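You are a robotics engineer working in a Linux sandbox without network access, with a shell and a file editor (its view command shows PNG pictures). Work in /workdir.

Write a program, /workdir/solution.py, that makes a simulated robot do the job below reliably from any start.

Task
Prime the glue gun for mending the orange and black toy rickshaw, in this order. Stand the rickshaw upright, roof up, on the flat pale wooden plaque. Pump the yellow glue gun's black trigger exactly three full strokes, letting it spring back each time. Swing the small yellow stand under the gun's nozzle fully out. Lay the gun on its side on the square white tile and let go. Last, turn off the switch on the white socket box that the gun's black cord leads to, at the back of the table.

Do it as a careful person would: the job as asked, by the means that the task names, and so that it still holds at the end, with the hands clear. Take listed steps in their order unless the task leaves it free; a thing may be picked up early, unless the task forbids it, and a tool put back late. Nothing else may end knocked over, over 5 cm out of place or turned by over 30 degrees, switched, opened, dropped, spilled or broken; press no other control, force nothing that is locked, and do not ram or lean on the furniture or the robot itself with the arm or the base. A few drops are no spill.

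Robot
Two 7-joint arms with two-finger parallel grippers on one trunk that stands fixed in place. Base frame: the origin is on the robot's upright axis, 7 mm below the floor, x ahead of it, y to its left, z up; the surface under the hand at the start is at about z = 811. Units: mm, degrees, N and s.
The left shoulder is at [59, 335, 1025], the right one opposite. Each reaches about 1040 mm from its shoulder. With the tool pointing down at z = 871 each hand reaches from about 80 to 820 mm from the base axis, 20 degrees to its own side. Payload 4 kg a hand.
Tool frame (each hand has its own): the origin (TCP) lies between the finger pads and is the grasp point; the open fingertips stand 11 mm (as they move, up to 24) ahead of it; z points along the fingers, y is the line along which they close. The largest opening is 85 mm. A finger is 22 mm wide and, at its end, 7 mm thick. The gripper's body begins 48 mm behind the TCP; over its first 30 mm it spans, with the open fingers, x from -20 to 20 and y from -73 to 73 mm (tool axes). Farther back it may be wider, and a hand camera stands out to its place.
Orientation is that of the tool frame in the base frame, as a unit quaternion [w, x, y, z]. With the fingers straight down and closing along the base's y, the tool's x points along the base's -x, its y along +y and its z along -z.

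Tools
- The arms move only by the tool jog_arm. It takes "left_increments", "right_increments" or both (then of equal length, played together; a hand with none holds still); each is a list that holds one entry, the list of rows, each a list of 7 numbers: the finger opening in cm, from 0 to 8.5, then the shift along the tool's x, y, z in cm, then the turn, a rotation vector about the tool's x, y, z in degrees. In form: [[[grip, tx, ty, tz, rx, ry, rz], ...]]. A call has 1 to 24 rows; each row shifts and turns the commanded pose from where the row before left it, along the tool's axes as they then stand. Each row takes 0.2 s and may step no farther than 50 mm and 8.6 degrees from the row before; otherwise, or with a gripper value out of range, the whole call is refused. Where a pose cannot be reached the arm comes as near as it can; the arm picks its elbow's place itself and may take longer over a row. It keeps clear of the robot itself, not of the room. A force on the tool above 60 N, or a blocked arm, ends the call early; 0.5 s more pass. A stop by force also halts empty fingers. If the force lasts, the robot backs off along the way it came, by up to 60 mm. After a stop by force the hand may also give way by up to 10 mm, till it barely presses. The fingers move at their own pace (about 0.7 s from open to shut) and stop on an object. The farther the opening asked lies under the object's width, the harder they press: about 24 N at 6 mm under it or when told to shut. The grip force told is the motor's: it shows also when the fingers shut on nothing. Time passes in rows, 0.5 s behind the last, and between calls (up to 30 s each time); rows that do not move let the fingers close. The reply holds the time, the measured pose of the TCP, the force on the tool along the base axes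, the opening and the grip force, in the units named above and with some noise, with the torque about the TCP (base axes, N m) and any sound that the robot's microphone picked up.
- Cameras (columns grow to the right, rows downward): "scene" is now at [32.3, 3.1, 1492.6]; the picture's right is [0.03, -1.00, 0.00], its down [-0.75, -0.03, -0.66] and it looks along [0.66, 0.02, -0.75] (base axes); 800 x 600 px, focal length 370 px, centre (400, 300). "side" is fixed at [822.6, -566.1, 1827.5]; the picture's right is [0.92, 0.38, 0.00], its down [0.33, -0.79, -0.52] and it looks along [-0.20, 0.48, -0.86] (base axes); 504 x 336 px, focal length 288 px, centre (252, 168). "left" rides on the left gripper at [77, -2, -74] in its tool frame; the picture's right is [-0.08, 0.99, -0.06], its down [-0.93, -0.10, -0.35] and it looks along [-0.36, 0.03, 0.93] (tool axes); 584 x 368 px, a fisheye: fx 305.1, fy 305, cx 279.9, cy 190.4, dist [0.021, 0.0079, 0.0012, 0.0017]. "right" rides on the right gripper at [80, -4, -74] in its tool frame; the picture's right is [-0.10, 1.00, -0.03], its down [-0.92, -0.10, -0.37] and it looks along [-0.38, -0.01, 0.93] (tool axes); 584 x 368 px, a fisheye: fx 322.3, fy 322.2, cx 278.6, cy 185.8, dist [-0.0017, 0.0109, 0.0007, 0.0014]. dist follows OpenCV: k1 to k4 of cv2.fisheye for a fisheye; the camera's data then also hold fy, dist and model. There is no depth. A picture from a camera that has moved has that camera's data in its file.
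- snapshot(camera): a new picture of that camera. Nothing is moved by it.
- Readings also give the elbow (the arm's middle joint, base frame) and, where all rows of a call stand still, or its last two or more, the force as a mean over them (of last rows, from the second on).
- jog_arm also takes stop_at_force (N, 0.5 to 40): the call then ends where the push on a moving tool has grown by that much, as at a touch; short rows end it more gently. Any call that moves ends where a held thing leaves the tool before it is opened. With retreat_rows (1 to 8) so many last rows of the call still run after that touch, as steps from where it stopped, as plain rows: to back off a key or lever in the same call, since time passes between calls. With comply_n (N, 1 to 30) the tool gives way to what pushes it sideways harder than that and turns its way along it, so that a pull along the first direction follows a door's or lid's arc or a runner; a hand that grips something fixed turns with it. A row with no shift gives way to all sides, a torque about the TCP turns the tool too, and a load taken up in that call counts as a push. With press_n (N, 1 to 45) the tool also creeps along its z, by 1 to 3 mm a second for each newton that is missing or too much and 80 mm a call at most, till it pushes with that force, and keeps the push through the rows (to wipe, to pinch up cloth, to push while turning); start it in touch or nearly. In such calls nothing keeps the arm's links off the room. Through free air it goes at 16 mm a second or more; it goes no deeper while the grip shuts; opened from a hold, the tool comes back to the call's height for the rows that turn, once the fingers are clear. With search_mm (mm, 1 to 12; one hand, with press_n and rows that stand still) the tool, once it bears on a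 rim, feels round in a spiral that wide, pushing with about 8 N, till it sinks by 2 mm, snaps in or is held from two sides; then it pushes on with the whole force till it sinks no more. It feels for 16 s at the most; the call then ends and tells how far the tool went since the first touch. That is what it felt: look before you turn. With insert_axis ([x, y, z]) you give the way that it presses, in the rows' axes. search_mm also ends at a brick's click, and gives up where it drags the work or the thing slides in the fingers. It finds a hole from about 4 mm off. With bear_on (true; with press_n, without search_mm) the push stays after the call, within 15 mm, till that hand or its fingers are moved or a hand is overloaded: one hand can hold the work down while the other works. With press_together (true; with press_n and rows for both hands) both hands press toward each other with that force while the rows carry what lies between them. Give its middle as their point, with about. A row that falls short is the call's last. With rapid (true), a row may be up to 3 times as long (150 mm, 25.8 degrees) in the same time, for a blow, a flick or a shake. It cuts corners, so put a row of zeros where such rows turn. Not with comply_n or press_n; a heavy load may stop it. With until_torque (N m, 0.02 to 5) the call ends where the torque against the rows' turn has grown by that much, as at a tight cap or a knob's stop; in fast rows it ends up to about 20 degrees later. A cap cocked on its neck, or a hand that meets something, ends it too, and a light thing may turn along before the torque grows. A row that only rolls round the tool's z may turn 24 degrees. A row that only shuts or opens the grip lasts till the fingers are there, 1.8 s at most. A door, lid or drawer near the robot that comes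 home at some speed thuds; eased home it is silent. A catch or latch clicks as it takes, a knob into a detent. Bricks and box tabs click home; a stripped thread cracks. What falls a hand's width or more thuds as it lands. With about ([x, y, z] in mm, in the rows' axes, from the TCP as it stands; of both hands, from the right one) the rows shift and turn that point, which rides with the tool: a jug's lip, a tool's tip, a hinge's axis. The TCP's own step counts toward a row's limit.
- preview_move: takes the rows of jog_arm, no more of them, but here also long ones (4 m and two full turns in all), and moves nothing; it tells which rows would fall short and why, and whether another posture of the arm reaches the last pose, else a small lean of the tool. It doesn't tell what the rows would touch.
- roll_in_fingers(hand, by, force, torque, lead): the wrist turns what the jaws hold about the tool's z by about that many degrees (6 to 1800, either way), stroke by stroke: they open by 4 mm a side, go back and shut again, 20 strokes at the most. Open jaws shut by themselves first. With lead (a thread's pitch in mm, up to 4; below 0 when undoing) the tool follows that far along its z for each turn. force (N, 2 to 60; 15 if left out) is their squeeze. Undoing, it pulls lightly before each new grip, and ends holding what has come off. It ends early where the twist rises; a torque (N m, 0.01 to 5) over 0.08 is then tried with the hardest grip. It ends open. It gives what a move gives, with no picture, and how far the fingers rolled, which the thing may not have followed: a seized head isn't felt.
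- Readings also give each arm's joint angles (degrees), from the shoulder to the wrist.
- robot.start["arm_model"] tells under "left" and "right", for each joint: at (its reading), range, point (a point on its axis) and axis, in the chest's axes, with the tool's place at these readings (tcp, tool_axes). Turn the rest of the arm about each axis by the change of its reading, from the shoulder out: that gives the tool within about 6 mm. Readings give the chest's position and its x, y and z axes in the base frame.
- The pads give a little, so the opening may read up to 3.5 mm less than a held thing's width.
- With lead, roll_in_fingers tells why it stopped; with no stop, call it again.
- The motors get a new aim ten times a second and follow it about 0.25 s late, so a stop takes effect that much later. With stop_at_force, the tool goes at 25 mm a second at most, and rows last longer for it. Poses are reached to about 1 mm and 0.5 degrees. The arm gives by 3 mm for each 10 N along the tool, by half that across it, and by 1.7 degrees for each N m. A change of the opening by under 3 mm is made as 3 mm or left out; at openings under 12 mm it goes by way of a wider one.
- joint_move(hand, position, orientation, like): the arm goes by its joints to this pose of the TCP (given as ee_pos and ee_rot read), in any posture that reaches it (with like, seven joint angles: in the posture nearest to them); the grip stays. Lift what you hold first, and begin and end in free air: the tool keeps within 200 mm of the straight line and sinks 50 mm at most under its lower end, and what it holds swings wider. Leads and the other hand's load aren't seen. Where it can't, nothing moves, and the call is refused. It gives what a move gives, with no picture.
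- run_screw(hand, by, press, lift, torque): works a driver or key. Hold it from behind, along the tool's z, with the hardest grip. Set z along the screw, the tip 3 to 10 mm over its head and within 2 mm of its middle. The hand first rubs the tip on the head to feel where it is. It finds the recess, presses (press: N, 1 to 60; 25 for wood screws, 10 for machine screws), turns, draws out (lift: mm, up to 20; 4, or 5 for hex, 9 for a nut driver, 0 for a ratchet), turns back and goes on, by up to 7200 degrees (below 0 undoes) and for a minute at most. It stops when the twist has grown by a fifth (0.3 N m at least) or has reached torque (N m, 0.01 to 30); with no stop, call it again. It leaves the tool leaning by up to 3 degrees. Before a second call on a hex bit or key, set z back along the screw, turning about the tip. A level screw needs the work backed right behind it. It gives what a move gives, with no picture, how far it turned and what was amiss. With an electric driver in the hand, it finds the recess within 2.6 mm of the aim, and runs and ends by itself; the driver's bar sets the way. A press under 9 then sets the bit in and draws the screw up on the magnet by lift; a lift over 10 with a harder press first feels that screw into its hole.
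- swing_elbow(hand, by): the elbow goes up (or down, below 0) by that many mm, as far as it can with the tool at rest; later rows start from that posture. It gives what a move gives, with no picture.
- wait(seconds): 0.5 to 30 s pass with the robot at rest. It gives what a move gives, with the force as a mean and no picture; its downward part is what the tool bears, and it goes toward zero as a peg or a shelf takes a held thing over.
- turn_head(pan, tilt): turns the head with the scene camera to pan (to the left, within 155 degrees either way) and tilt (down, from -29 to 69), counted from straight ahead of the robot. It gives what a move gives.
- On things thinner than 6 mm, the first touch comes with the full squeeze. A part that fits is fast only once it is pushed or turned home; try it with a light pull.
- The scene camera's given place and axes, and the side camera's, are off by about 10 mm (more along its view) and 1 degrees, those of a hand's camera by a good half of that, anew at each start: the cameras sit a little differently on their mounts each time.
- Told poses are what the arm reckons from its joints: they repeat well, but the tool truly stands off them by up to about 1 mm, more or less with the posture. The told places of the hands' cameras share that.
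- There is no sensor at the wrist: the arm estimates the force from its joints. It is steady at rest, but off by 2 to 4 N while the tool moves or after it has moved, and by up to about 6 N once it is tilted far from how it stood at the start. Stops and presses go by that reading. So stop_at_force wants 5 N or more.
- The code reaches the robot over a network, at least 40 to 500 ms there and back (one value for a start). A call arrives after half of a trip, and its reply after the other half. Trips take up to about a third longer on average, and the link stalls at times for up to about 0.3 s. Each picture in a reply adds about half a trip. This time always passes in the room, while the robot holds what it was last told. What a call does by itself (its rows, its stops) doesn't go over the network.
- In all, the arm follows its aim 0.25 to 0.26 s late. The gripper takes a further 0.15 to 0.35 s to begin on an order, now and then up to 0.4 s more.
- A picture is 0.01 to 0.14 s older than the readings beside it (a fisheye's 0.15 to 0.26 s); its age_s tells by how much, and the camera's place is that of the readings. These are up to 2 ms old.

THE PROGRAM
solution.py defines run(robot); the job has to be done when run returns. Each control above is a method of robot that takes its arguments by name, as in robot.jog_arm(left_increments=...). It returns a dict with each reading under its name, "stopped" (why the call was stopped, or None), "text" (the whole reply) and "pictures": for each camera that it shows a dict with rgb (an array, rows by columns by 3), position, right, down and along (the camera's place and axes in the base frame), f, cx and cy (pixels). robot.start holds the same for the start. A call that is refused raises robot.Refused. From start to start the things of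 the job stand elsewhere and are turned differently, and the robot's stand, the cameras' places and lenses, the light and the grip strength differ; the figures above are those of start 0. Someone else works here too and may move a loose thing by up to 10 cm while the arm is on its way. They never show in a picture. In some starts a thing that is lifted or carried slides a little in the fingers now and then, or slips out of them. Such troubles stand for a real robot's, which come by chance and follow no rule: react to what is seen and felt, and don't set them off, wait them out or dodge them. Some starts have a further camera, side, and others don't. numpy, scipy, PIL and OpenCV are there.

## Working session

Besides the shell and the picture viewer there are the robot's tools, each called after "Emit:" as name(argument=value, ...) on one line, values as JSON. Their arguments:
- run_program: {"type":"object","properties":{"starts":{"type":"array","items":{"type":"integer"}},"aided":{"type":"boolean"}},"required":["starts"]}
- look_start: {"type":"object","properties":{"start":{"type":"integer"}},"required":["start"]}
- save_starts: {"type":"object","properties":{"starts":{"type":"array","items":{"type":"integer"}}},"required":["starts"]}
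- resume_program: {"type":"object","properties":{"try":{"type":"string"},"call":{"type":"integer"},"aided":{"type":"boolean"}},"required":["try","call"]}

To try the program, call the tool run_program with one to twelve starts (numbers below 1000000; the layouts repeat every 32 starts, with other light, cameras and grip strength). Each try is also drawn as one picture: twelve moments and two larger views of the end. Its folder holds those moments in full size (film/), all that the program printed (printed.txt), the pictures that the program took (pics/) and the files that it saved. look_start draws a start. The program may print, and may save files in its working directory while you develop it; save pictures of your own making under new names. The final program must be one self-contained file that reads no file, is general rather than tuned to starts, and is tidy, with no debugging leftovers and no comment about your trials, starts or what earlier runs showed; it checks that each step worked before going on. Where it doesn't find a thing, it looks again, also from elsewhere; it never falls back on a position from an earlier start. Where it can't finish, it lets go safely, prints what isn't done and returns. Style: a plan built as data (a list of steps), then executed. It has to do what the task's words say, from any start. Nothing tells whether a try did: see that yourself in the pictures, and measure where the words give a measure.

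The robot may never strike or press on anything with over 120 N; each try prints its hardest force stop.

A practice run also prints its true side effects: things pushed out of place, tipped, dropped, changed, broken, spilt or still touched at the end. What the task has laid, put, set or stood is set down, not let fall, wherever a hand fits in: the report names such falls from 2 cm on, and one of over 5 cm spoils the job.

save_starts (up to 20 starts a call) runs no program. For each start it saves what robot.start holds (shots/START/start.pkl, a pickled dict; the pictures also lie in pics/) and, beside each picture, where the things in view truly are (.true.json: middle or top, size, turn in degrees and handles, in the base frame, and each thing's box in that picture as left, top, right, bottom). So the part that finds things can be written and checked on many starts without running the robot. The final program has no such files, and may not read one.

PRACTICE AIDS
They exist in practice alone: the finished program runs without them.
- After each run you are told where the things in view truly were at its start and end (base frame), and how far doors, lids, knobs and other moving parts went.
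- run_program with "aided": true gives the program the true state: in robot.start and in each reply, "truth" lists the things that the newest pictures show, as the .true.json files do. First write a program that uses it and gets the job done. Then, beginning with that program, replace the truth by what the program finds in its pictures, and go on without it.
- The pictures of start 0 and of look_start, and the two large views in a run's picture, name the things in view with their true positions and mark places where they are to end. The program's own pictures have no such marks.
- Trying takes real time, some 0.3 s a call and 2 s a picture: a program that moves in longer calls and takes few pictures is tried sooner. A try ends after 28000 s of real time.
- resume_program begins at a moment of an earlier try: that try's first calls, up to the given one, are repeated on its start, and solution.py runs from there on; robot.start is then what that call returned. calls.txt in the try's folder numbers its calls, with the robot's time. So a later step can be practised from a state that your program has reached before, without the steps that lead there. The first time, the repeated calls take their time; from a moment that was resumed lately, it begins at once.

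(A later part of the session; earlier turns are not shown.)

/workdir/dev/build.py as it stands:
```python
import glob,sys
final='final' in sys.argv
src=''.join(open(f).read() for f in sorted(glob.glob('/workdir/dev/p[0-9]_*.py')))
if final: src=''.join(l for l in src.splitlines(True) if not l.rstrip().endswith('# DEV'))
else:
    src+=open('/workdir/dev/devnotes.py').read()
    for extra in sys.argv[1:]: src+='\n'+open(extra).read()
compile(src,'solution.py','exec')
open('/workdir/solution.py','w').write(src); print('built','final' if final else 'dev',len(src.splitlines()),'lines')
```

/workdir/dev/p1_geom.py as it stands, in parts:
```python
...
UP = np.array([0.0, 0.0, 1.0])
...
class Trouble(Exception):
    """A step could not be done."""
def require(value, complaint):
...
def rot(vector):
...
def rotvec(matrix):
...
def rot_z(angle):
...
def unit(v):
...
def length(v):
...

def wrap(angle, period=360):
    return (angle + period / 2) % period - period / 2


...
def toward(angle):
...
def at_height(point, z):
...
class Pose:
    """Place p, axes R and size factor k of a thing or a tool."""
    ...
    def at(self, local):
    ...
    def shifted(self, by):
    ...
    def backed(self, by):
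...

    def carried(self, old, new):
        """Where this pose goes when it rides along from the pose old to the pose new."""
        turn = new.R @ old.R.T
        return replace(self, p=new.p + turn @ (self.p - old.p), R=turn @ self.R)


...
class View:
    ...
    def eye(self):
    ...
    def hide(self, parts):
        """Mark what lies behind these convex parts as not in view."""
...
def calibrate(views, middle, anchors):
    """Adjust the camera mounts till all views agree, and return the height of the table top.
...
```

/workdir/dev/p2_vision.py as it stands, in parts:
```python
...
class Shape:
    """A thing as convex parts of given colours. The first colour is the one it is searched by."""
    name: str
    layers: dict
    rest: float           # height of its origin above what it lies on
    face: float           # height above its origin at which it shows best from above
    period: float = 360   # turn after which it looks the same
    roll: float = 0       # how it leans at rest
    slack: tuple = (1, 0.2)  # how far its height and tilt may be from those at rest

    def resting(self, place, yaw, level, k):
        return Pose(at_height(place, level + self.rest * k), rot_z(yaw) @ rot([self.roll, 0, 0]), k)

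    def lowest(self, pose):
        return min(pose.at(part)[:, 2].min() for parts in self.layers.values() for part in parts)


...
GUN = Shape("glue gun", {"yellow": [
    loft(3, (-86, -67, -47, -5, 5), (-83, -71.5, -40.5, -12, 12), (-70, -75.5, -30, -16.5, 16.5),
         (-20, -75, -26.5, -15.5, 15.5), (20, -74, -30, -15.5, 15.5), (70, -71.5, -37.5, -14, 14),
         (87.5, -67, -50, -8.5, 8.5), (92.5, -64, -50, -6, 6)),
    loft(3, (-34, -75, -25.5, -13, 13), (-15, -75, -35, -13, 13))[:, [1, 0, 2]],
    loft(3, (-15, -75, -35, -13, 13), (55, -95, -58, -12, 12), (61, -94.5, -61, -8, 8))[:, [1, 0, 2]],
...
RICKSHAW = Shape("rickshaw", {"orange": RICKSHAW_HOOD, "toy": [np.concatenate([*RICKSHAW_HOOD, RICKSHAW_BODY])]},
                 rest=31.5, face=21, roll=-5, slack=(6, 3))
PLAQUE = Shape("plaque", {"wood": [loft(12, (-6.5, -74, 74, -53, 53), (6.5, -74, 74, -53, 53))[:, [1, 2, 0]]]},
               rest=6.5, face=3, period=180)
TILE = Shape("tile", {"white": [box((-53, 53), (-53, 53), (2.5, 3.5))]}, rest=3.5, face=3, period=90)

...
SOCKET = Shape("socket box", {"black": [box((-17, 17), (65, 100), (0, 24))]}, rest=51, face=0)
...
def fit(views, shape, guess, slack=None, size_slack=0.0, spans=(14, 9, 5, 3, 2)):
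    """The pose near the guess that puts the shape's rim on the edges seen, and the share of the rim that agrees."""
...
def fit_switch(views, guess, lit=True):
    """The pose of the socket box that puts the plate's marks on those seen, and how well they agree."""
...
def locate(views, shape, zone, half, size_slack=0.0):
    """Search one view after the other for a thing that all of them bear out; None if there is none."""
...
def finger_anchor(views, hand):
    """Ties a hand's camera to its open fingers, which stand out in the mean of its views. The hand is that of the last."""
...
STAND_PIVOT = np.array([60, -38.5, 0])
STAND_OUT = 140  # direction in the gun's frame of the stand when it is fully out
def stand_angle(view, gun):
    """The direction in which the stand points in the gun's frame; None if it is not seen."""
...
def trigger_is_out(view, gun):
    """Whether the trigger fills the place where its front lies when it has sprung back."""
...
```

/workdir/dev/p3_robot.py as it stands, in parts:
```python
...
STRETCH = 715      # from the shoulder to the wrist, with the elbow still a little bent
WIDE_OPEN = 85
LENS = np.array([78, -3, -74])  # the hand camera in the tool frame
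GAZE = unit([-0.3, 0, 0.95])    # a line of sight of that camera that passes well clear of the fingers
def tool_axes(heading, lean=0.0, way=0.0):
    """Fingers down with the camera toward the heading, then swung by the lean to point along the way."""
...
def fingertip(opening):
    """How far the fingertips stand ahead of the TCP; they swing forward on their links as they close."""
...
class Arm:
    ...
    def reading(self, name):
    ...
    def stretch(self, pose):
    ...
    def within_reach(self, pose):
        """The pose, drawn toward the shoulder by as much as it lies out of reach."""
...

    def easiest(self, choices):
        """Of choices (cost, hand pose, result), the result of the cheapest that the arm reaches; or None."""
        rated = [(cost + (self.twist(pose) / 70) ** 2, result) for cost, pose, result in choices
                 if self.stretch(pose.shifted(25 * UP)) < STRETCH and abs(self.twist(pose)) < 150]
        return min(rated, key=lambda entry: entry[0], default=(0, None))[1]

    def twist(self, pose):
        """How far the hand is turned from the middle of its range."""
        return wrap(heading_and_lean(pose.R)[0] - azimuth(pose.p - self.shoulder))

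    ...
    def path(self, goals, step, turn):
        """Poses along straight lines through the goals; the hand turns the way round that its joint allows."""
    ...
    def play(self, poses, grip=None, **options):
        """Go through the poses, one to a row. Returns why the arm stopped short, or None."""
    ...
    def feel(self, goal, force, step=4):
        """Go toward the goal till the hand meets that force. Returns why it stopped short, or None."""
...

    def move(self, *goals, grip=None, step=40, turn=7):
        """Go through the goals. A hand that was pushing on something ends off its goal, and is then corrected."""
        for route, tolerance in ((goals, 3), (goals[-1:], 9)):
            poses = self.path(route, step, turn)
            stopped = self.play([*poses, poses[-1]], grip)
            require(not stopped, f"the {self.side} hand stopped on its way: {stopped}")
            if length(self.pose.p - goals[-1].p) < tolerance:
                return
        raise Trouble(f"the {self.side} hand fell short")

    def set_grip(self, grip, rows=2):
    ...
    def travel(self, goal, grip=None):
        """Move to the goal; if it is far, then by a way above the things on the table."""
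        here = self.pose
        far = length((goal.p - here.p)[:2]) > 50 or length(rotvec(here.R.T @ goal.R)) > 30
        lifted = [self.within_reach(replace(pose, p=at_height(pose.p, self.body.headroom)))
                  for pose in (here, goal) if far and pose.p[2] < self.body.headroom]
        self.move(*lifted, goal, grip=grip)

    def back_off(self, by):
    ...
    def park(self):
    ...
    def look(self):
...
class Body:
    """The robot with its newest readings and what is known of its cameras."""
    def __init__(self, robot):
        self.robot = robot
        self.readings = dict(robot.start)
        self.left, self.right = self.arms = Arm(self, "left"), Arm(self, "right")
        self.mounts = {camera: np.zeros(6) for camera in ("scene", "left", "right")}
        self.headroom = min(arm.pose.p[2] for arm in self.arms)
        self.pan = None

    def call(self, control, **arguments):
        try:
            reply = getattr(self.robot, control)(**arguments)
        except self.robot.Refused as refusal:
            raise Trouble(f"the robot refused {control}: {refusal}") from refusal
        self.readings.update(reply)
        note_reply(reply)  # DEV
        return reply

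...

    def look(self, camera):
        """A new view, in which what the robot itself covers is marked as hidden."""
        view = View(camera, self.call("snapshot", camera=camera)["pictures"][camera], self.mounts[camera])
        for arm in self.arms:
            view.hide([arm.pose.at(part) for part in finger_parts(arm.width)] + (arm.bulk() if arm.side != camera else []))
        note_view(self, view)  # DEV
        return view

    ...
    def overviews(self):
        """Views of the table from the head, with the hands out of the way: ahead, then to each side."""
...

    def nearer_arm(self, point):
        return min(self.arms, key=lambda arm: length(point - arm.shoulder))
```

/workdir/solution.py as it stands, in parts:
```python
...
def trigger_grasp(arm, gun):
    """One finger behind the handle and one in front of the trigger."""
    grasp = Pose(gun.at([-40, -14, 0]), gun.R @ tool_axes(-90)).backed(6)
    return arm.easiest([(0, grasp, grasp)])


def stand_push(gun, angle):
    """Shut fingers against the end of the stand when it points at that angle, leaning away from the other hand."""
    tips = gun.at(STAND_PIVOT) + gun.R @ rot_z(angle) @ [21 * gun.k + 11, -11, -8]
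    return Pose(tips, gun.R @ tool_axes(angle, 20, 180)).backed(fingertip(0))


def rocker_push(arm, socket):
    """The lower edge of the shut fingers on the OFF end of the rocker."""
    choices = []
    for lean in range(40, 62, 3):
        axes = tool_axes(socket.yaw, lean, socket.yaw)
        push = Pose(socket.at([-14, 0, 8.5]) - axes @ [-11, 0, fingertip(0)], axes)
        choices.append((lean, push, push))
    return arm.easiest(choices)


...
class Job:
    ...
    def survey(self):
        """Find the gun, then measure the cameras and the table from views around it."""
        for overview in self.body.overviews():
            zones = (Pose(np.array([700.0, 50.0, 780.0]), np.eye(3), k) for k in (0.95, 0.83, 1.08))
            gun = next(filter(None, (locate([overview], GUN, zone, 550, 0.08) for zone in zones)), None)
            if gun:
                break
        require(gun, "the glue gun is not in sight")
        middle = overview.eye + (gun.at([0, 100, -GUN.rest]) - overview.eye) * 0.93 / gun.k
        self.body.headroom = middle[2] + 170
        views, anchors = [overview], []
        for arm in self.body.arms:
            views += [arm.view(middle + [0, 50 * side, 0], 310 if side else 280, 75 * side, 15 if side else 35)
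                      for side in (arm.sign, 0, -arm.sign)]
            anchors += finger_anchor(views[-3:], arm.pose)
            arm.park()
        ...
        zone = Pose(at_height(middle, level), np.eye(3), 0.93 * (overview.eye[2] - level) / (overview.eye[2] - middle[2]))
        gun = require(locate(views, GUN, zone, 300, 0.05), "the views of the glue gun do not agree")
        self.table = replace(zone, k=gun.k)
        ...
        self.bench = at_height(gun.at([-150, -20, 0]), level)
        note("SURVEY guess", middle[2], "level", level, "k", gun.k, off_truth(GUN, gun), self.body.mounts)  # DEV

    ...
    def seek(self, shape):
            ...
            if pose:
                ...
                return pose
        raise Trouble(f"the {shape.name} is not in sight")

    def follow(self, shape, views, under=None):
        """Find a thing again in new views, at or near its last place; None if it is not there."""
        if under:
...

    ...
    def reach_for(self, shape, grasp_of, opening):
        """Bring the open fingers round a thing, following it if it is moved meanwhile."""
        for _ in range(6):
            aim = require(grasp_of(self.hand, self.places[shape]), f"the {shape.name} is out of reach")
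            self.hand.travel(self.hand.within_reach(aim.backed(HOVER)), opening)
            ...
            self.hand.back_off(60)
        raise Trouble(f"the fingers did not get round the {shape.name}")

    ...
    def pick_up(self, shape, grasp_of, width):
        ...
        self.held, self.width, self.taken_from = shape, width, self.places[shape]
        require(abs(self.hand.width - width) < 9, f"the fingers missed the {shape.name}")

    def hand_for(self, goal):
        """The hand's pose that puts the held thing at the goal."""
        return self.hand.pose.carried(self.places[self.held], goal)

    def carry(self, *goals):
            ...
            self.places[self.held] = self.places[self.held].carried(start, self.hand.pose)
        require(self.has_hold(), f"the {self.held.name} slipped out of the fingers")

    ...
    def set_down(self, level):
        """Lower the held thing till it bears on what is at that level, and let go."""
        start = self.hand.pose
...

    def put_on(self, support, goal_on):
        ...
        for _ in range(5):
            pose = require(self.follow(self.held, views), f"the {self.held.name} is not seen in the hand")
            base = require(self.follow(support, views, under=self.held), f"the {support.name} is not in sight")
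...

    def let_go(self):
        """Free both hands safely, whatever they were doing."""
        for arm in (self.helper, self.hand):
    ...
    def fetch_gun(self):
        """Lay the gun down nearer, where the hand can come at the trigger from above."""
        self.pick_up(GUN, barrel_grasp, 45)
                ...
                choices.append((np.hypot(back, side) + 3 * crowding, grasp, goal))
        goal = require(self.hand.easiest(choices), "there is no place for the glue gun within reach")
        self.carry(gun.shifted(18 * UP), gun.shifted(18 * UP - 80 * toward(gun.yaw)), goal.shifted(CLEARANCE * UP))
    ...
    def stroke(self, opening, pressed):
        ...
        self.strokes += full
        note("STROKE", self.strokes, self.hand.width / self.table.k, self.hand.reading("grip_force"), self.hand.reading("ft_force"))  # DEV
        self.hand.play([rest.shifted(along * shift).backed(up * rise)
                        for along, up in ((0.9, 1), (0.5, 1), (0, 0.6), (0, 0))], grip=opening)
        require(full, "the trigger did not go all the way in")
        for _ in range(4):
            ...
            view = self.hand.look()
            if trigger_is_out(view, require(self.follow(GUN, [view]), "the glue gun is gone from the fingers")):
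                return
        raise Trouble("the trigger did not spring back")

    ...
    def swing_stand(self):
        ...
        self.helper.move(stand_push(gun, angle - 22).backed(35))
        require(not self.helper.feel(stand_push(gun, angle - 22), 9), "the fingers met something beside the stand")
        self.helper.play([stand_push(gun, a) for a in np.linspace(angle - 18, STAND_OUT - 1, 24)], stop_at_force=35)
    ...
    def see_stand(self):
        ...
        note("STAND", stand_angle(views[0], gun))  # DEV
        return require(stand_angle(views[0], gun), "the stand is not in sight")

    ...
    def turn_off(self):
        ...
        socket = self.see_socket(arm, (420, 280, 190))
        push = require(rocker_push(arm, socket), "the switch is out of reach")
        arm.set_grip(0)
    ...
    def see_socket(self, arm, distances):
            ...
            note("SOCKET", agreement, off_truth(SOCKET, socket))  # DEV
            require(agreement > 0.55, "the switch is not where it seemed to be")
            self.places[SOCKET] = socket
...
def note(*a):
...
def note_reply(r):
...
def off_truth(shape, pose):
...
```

```bash
cd /workdir && cp -r dev /tmp/dev_backup_020 && python3 - <<'E'
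def sub(p,old,new):
    s=open(p).read(); assert s.count(old)==1,(p,old,s.count(old)); open(p,'w').write(s.replace(old,new))
def between(p,a,b,new):
    s=open(p).read(); i=s.index(a); j=s.index(b,i); open(p,'w').write(s[:i]+new+s[j:])
p='dev/p1_geom.py'
sub(p,'''    def carried(self, old, new):''','''    def part_way(self, goal, share):
        return replace(self, p=self.p + share * (goal.p - self.p), R=self.R @ rot(share * rotvec(self.R.T @ goal.R)))

    def carried(self, old, new):''')
sub(p,'''def wrap(angle''','''def apart(a, b):
    """The distance of two points as seen from above."""
    return length((a - b)[:2])


def wrap(angle''')
p='dev/p2_vision.py'
sub(p,'''    slack: tuple = (1, 0.2)  # how far its height and tilt may be from those at rest
''','''    slack: tuple = (1, 0.2)  # how far its height and tilt may be from those at rest
    sure: float = 0.72    # share of its rim that has to agree for a fit to be trusted by itself
''')
sub(p,"rest=6.5, face=3, period=180)","rest=6.5, face=3, period=180, sure=0.85)")
sub(p,"rest=3.5, face=3, period=90)","rest=3.5, face=3, period=90, sure=0.9)")
p='dev/p3_robot.py'
sub(p,'''WIDE_OPEN = 85
''','''FOLD = 295         # the same with the elbow nearly folded
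GIVE = np.array([1.1, 1.1, 0.4])  # of a fingertip along the tool's axes, in mm to the newton
WIDE_OPEN = 85
''')
between(p,'    def easiest(self','    def twist(','''    def reaches(self, pose):
        return FOLD < self.stretch(pose) and self.stretch(pose.shifted(25 * UP)) < STRETCH and abs(self.twist(pose)) < 145

    def easiest(self, choices, suits=lambda pose: True):
        """Of choices (cost, hand pose), the cheapest pose that the arm reaches and that suits; or None."""
        ranked = sorted(choices, key=lambda choice: choice[0] + (self.twist(choice[1]) / 70) ** 2)
        return next((pose for _, pose in ranked if self.reaches(pose) and suits(pose)), None)

''')
sub(p,'''    def move(self, *goals''','''    def press(self, spot, way, limit):
        """Feel toward the spot, push harder and harder along the way till something clicks, and draw back."""
        start, unloaded, clicks = self.pose, self.reading("ft_force"), self.body.clicks
        self.feel(spot, 6, step=2)
        gone = self.pose.p - start.p
        for force in range(8, limit, 4):
            if self.body.clicks > clicks:
                break
            here = self.pose
            shift = here.R @ (GIVE * ((force * way + self.reading("ft_force") - unloaded) @ here.R))
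            shift *= min(1, 7 / length(shift))
            gone += shift
            if self.play([here.shifted(share * shift) for share in (0.5, 1, 1, 1)]):
                break
        self.play(self.path([self.pose.shifted(-gone)], 15, 5))

    def move(self, *goals''')
sub(p,'''        self.pan = None
''','''        self.pan = None
        self.clicks = 0
''')
between(p,'        note_reply(reply)  # DEV','    def look(self, camera)','''        self.clicks += "click" in reply["text"].partition("heard:")[2]
        note_reply(reply)  # DEV
        return reply

''')
sub(p,"far = length((goal.p - here.p)[:2]) > 50","far = apart(goal.p, here.p) > 50")
E
cat > dev/p4_job.py <<'E'


# ---------------------------------------------------------------- where the hands go

HOVER = 130          # the hand looks from this far before it goes in
CLEARANCE = 14       # of a carried thing over what it is to be set on
TRIGGER_SPAN = 76.5  # from the back of the handle to the front of the released trigger
TRIGGER_TRAVEL = 15
GUN_MIDDLE = np.array([-15, -24, -16])  # of the side on which the gun lies
HELD_YAW = -85       # of the held gun: the nozzle points to the free hand
LAID_YAW = -110      # of the gun on the tile: the cord trails behind the handle


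def rickshaw_grasps(toy):
    """Across the hood, leaning along the toy as far as the reach asks for."""
    for heading, pitch, swivel, roll in product((0, 180), range(0, 56, 5), (0, -12, 12), (0, -8, 8)):
        along = 10 if heading and pitch > 25 else -22
        axes = rot_z(swivel) @ toy.R @ rot([roll, 0, 0]) @ tool_axes(heading, pitch, heading)
        yield pitch / 10 + abs(swivel) / 3 + abs(roll) / 2 + heading / 180, Pose(toy.at([along, 0, 16]), axes)


def barrel_grasps(gun):
    for pitch in range(0, 46, 3):
        yield pitch, Pose(gun.at([18, -52, 12]), gun.R @ tool_axes(0, pitch, 0))


def handle_grasps(gun):
    for pitch in (0, 10, 20, 30):
        yield pitch, Pose(gun.at([-61.5, 6, 0]), gun.R @ tool_axes(-73, pitch, -73)).backed(14 + pitch / 8)


def trigger_grasps(gun):
    """One finger behind the handle and one in front of the trigger."""
    yield 0, Pose(gun.at([-39, -14, 0]), gun.R @ tool_axes(-90)).backed(4.5)


def stand_push(gun, angle):
    """Shut fingers against the end of the stand when it points at that angle, leaning away from the other hand."""
    tips = gun.at(STAND_PIVOT) + gun.R @ rot_z(angle) @ [21 * gun.k + 11, -11, -8]
    return Pose(tips, gun.R @ tool_axes(angle, 20, 180)).backed(fingertip(0))


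def rocker_pushes(socket):
    """The lower edge of the shut fingers on the OFF end of the rocker."""
    for lean in range(40, 62, 3):
        axes = tool_axes(socket.yaw, lean, socket.yaw)
        yield lean, Pose(socket.at([-13.5, 0, 5.5]) - axes @ [-11, 0, fingertip(0)], axes)


def rickshaw_goals(plaque):
    """Poses of the rickshaw a little above the middle of the plaque, best along its length."""
    top = plaque.at([0, 0, PLAQUE.rest]) + CLEARANCE * UP
    for turn in range(0, 360, 15):
        yield abs(wrap(turn, 180)) / 15, RICKSHAW.resting(top, plaque.yaw + turn, top[2], plaque.k)


def gun_goals(tile):
    top = tile.at([0, 0, TILE.rest]) + CLEARANCE * UP
    for turn in range(0, 111, 5):
        yield turn, gun_over(top, LAID_YAW + turn, tile.k)


def gun_over(point, yaw, k):
    """The gun lying level with the middle of its lower side at the point."""
    return Pose(point - k * rot_z(yaw) @ GUN_MIDDLE, rot_z(yaw), k)


def tilt(pose):
    return between(pose.R[:, 2], UP)


def turn_between(a, b):
    return length(rotvec(a.R.T @ b.R))


# ---------------------------------------------------------------- the job

class Job:
    def __init__(self, robot):
        self.body = Body(robot)
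        self.hand, self.helper = self.body.left, self.body.right
        self.table = None    # a place on the table top, with the size factor of the things
        self.bench = None    # a free place on the table, behind the gun's saucer
        self.places = {}     # where each thing was last known to be
        self.held = None     # the thing in the hand
        self.held_width = 0
        self.strokes = 0

    # -------- seeing

    def survey(self):
        """Find the gun, then measure the cameras and the table from views around it."""
        for overview in self.body.overviews():
            zones = (Pose(np.array([700.0, 50.0, 780.0]), np.eye(3), k) for k in (0.95, 0.83, 1.08))
            gun = next(filter(None, (locate([overview], GUN, zone, 550, 0.08) for zone in zones)), None)
            if gun:
                break
        require(gun, "the glue gun is not in sight")
        middle = overview.eye + (gun.at([0, 100, -GUN.rest]) - overview.eye) * 0.93 / gun.k
        self.body.headroom = middle[2] + 170
        views, anchors = [overview], []
        for arm in self.body.arms:
            views += [arm.view(middle + [0, 50 * side, 0], 310 if side else 280, 75 * side, 15 if side else 35)
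                      for side in (arm.sign, 0, -arm.sign)]
            anchors += finger_anchor(views[-3:], arm.pose)
            arm.park()
        level = calibrate(views, middle, anchors)
        self.body.headroom = level + 170
        zone = Pose(at_height(middle, level), np.eye(3), 0.93 * (overview.eye[2] - level) / (overview.eye[2] - middle[2]))
        gun = require(locate(views, GUN, zone, 300, 0.05), "the views of the glue gun do not agree")
        self.table = replace(zone, k=gun.k)
        self.places[GUN] = gun
        self.bench = at_height(gun.at([-137, -20, 0]), level)
        note("SURVEY guess", middle[2], "level", level, "k", gun.k, off_truth(GUN, gun), self.body.mounts)  # DEV

    def all_in_sight(self):
        return all(self.seek(shape) for shape in (TILE, PLAQUE, RICKSHAW))

    def zone(self, point):
        return replace(self.table, p=at_height(point, self.table.p[2]))

    def sightings(self, shape):
        """Where a thing seems to be: as seen from the head, then from the hands all over the table."""
        for view in self.body.overviews():
            yield locate([view], shape, self.table, 750)
        spots = [self.bench + offset for offset in ([-130, -80, 0], [0, 350, 0], [330, -450, 0], [-130, 200, 0], [330, 400, 0])]
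        for spot in ([self.places[shape].p] if shape in self.places else []) + spots:
            with suppress(Trouble):
                yield locate([self.body.arm_for(spot).view(spot, 450)], shape, self.zone(spot), 350)

    def seek(self, shape):
        """Search the whole table for a thing, and make sure of it from close by."""
        for guess in filter(None, self.sightings(shape)):
            with suppress(Trouble):
                view = self.body.arm_for(guess.p).view(guess.p, 330, lean=40 if shape is SOCKET else 15)
                self.places[shape] = require(locate([view], shape, self.zone(guess.p), 220), "it is something else")
                note("SEEK", shape.name, off_truth(shape, self.places[shape]))  # DEV
                return self.places[shape]
        raise Trouble(f"the {shape.name} is not in sight")

    def follow(self, shape, views, under=None):
        """Find a thing again in new views, at or near its last place; None if it is not there."""
        if under:
            views = [copy(view) for view in views]
            for view in views:
                view.hide([self.places[under].at(part) for parts in under.layers.values() for part in parts])
        last = self.places[shape]
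        pose, agreement = fit(views, shape, last, slack=(8, 8) if shape is self.held else None)
        note("FOLLOW", shape.name, agreement, off_truth(shape, pose))  # DEV
        if agreement < shape.sure:
            unmoved = agreement > 0.55 and apart(pose.p, last.p) < 8
            pose = locate(views, shape, self.zone(last.p), 260) or (pose if unmoved else None)
            note("  ->", pose and off_truth(shape, pose))  # DEV
        if pose:
            self.places[shape] = pose
        return pose

    def glance(self):
        return [self.hand.look(), self.body.overview()]

    # -------- handling

    def grasp_for(self, shape, grasps, goals=()):
        """The easiest grasp of a thing with which the hand also gets it to one of the goals."""
        pose = self.places[shape]
        grasp = self.hand.easiest(grasps(pose), lambda grasp: not goals or any(
            self.hand.reaches(grasp.carried(pose, goal).shifted(-2 * CLEARANCE * UP)) for _, goal in goals))
        return require(grasp, f"the {shape.name} is out of reach")

    def reach_for(self, shape, grasps, opening, goals=()):
        """Bring the open fingers round a thing, following it if it is moved meanwhile."""
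        self.helper.park()
        for _ in range(6):
            aim = self.grasp_for(shape, grasps, goals)
            self.hand.travel(self.hand.within_reach(aim.backed(HOVER)), opening)
            pose = self.follow(shape, self.glance())
            if not pose:
                self.seek(shape)
                continue
            grasp = self.grasp_for(shape, grasps, goals)
            if length(grasp.p - aim.p) > 25 or turn_between(aim, grasp) > 20:
                continue
            self.hand.move(grasp.backed(50), step=25)
            if not self.stayed(shape, pose):
                continue
            self.hand.feel(grasp, 9)
            if length(self.hand.pose.p - grasp.p) < 4:
                return
            self.hand.back_off(60)
        raise Trouble(f"the fingers did not get round the {shape.name}")

    def stayed(self, shape, pose):
        now = self.follow(shape, [self.hand.look()])
        return now is not None and apart(now.p, pose.p) < 4 and abs(wrap(now.yaw - pose.yaw)) < 4

    def pick_up(self, shape, grasps, width, lift, goals=()):
        width *= self.table.k
        self.reach_for(shape, grasps, width + 22, list(goals))
        self.hand.set_grip(width - 16, 3)
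        self.held, self.held_width = shape, width
        require(abs(self.hand.width - width) < 9, f"the fingers missed the {shape.name}")
        self.carry(self.places[shape].shifted(lift * UP))

    def hand_for(self, goal):
        """The hand's pose that puts the held thing at the goal."""
        return self.hand.pose.carried(self.places[self.held], goal)

    def easiest_goal(self, goals):
        pose = self.places[self.held]
        hand = self.hand.easiest((cost + turn_between(pose, goal) / 45, self.hand_for(goal)) for cost, goal in goals)
        return hand and pose.carried(self.hand.pose, hand)

    def carry(self, *goals):
        start = self.hand.pose
        try:
            self.hand.move(*[self.hand_for(goal) for goal in goals], step=18, turn=6)
        finally:
            self.places[self.held] = self.places[self.held].carried(start, self.hand.pose)
        require(self.has_hold(), f"the {self.held.name} slipped out of the fingers")

    def has_hold(self):
        return self.held is not None and self.hand.width > self.held_width - 12

    def see_held(self, views):
        require(self.has_hold(), f"the {self.held.name} slipped out of the fingers")
        return require(self.follow(self.held, views), f"the {self.held.name} is not seen in the hand")

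    def set_down(self, level):
        """Lower the held thing till it bears on what is at that level, and let go."""
        start = self.hand.pose
        drop = self.held.lowest(self.places[self.held]) - level
        if self.has_hold() and not self.hand.feel(start.shifted(-max(0, drop - 6) * UP), 8):
            self.hand.feel(start.shifted(-(drop + 4) * UP), 6, step=1.2)
        self.places[self.held] = self.places[self.held].carried(start, self.hand.pose)
        self.held = None
        self.hand.set_grip(self.held_width + 20)
        self.hand.back_off(HOVER)

    def put_on(self, support, goals_on, short=0):
        """Set the held thing on a support, after a last look from so far short of it that the support still shows.

        If the support is gone or out of reach, the thing goes back down where it was taken up.
        """
        start = self.places[self.held]
        goal = self.easiest_goal(goals_on(self.places[support]))
        for _ in range(5):
            if not goal:
                break
            pose, aim = self.places[self.held], goal
            lookout = start.part_way(aim, 1 - short / max(short, apart(start.p, aim.p), 1))
            self.carry(replace(pose, p=at_height(pose.p, max(pose.p[2], aim.p[2]))), lookout)
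            views = self.glance()
            self.see_held(views)
            goal = self.follow(support, views, under=self.held) and self.easiest_goal(goals_on(self.places[support]))
            if goal and apart(goal.p, aim.p) < 8:
                self.carry(goal)
                return self.set_down(self.places[support].at([0, 0, support.rest])[2])
        self.carry(start)
        self.set_down(self.table.p[2])
        self.seek(support)
        raise Trouble(f"the {support.name} was not where the hand could get to it")

    def let_go(self):
        """Free both hands safely, whatever they were doing."""
        for arm in (self.helper, self.hand):
            with suppress(Trouble):
                if arm is self.hand and self.held:
                    self.set_down(self.table.p[2])
                elif arm.pose.p[2] < self.body.headroom - 60:
                    arm.set_grip(arm.width + 20 if arm is self.hand else arm.grip)
                    arm.back_off(80)
                if arm is self.helper:
                    arm.park()

    def rests_on(self, shape, support, middle):
        """Whether the thing lies level with that place of it near the middle of the support."""
        views = self.glance()
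        pose, base = self.follow(shape, views), self.follow(support, views, under=shape)
        return bool(pose and base) and tilt(pose) < 15 and apart(pose.at(middle), base.p) < 18

    # -------- the rickshaw

    def stand_rickshaw(self):
        self.pick_up(RICKSHAW, rickshaw_grasps, 52, 2 * PLAQUE.rest + CLEARANCE, rickshaw_goals(self.places[PLAQUE]))
        self.put_on(PLAQUE, rickshaw_goals)

    def rickshaw_stands(self):
        return self.rests_on(RICKSHAW, PLAQUE, np.zeros(3))

    # -------- the trigger

    def pump_trigger(self):
        if not self.hand.easiest(trigger_grasps(self.places[GUN])):
            self.fetch_gun()
        span = TRIGGER_SPAN * self.table.k
        self.reach_for(GUN, trigger_grasps, span + 9)
        while self.strokes < 3:
            self.stroke(span, span - TRIGGER_TRAVEL * self.table.k)
        self.hand.back_off(HOVER)

    def fetch_gun(self):
        """Lay the gun down nearer, where the hand can come at the trigger from above."""
        self.pick_up(GUN, barrel_grasps, 45, 18)
        gun = self.places[GUN]
        goals = []
        for back, side in product(range(100, 300, 10), range(-40, 130, 20)):
            goal = GUN.resting(gun.at([-back, side, 0]), gun.yaw, self.table.p[2] + CLEARANCE, gun.k)
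            rim = goal.at(np.concatenate(GUN.layers["yellow"]))
            crowding = sum(max(0, 100 - np.linalg.norm(rim - self.places[other].p, axis=1).min()) for other in (TILE, PLAQUE))
            if self.hand.easiest(trigger_grasps(goal.shifted(15 * gun.R[:, 0]))):
                goals.append((np.hypot(back, side) + 3 * crowding, goal))
        goal = require(self.easiest_goal(goals), "there is no place for the glue gun within reach")
        self.carry(gun.shifted(-80 * toward(gun.yaw)), goal)
        self.set_down(self.table.p[2])

    def stroke(self, span, pressed):
        """Pinch the gun, lift it clear of its saucer, squeeze the trigger home, and lay the gun back to release it."""
        rest = self.grasp_for(GUN, trigger_grasps)
        pinch = rest.shifted(3 * rest.R[:, 1]).backed(3)
        clicks = self.body.clicks
        self.hand.move(rest)
        self.hand.play([pinch] * 2, grip=span - 8)
        self.hand.play([pinch.backed(6), pinch.backed(11)])
        self.hand.set_grip(pressed - 35)
        for _ in range(6):
            width = self.hand.width
            self.body.call("wait", seconds=1.0)
            if width - self.hand.width < 0.3 and self.hand.width < pressed + 3:
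                break
        full = -8 < self.hand.width - pressed < 3 or self.body.clicks > clicks
        self.strokes += full
        note("STROKE", self.strokes, self.hand.width / self.table.k, self.hand.reading("grip_force"), self.hand.reading("ft_force"))  # DEV
        self.hand.set_grip(span - 8)
        self.hand.play([pinch.backed(6), pinch.backed(2)])
        self.hand.set_grip(span + 9)
        require(full, "the trigger did not go all the way in")
        for _ in range(4):
            self.body.call("wait", seconds=1.0)
            view = self.hand.look()
            if trigger_is_out(view, require(self.follow(GUN, [view]), "the glue gun is gone from the fingers")):
                return
        raise Trouble("the trigger did not spring back")

    def trigger_pumped(self):
        return self.strokes == 3

    # -------- the stand

    def hold_gun(self):
        """Hold the gun by its handle, lying level over the bench."""
        if self.held is not GUN:
            self.pick_up(GUN, handle_grasps, 38, 22, gun_goals(self.places[TILE]))
            self.carry(*[gun_over(self.bench + 24 * UP, yaw, self.table.k) for yaw in (self.places[GUN].yaw, HELD_YAW)])

    def swing_stand(self):
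        self.hold_gun()
        self.helper.travel(stand_push(self.places[GUN], 35).backed(110), 0)
        angle = self.see_stand() - 22
        gun, clicks = self.places[GUN], self.body.clicks
        self.helper.move(stand_push(gun, angle).backed(35))
        require(not self.helper.feel(stand_push(gun, angle), 9), "the fingers met something beside the stand")
        for end in (STAND_OUT - 1, STAND_OUT + 5, STAND_OUT + 11):
            arc = [stand_push(gun, a) for a in np.linspace(angle, end, 2 + int((end - angle) / 5))]
            if self.helper.play(arc, stop_at_force=35) or self.body.clicks > clicks:
                break
            angle = end
        eased = self.helper.pose.shifted(6 * self.helper.pose.R[:, 1])
        self.helper.move(eased, eased.backed(110), step=20)

    def see_stand(self):
        view = self.helper.look()
        angle = stand_angle(view, self.see_held([view, self.hand.look()]))
        note("STAND", angle)  # DEV
        return require(angle, "the stand is not in sight")

    def stand_is_out(self):
        return self.see_stand() > STAND_OUT - 9

    # -------- the tile

    def lay_gun(self):
        self.helper.park()
        self.hold_gun()
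        self.put_on(TILE, gun_goals, short=110)

    def gun_lies(self):
        return self.rests_on(GUN, TILE, GUN_MIDDLE)

    # -------- the switch

    def turn_off(self):
        arm = self.body.arm_for(self.seek(SOCKET).p)
        socket = self.see_socket(arm)
        push = require(arm.easiest(rocker_pushes(socket)), "the switch is out of reach")
        arm.set_grip(0)
        arm.move(push.shifted(38 * UP).backed(20), push.shifted(17 * UP), step=20)
        arm.press(push.shifted(-6 * UP), unit(socket.R @ [-0.22, 0, -1]), 48)
        arm.move(push.shifted(38 * UP).backed(20))

    def see_socket(self, arm):
        views = [arm.look()]
        for distance in (260, 190):
            views.insert(0, arm.view(self.places[SOCKET].at([0, 30, 0]), distance, lean=40))
            socket, agreement = fit_switch(views[:2], self.places[SOCKET])
            note("SOCKET", agreement, off_truth(SOCKET, socket))  # DEV
            require(agreement > 0.55, "the switch is not where it seemed to be")
            self.places[SOCKET] = socket
        return socket

    def lamp_is_dark(self):
        socket = self.places[SOCKET]
        view = self.body.arm_for(socket.p).view(socket.at([0, 30, 0]), 220, lean=40)
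        lit, dark = (fit_switch([view], socket, state)[1] for state in (True, False))
        note("LAMP", lit, dark)  # DEV
        return dark > max(lit, 0.4)


E
sed -n '/^# -* the plan/,$p' /tmp/dev_backup_020/p4_job.py >> dev/p4_job.py
python3 - <<'E'
p='/workdir/dev/p3_robot.py'; s=open(p).read()
i=s.index('    def nearer_arm')
s=s[:i]+'''    def arm_for(self, point):
        """The arm that is nearer to the point; the other one makes room."""
        near, far = sorted(self.arms, key=lambda arm: length(point - arm.shoulder))
        far.park()
        return near
'''
open(p,'w').write(s)
E
python3 dev/build.py && python3 -m pyflakes solution.py 2>/dev/null | head
```

```text
built dev 1351 lines
```

```bash
cd /workdir && cat > dev/ed.py <<'E'
def sub(p,old,new):
    p='/workdir/dev/'+{'1':'p1_geom.py','2':'p2_vision.py','3':'p3_robot.py','4':'p4_job.py'}.get(str(p),str(p))
    s=open(p).read(); assert s.count(old)==1,(p,old,s.count(old)); open(p,'w').write(s.replace(old,new))
def span(p,a,b,new):
    p='/workdir/dev/'+{'1':'p1_geom.py','2':'p2_vision.py','3':'p3_robot.py','4':'p4_job.py'}.get(str(p),str(p))
    s=open(p).read(); i=s.index(a); j=s.index(b,i+1); open(p,'w').write(s[:i]+new+s[j:])
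E
cd dev && python3 - <<'E'
from ed import *
sub(3,'''        for arm in self.arms:
            arm.park()
        return (self.overview(pan) for pan in (5, -30, 30))
''','''        for pan in (5, -30, 30):
            for arm in self.arms:
                arm.park()
            yield self.overview(pan)
''')
sub(4,'''        self.helper.park()
        for _ in range(6):
            aim =''','''        for _ in range(6):
            self.helper.park()
            aim =''')
E
cd .. && python3 dev/build.py
```

```text
built dev 1352 lines
```

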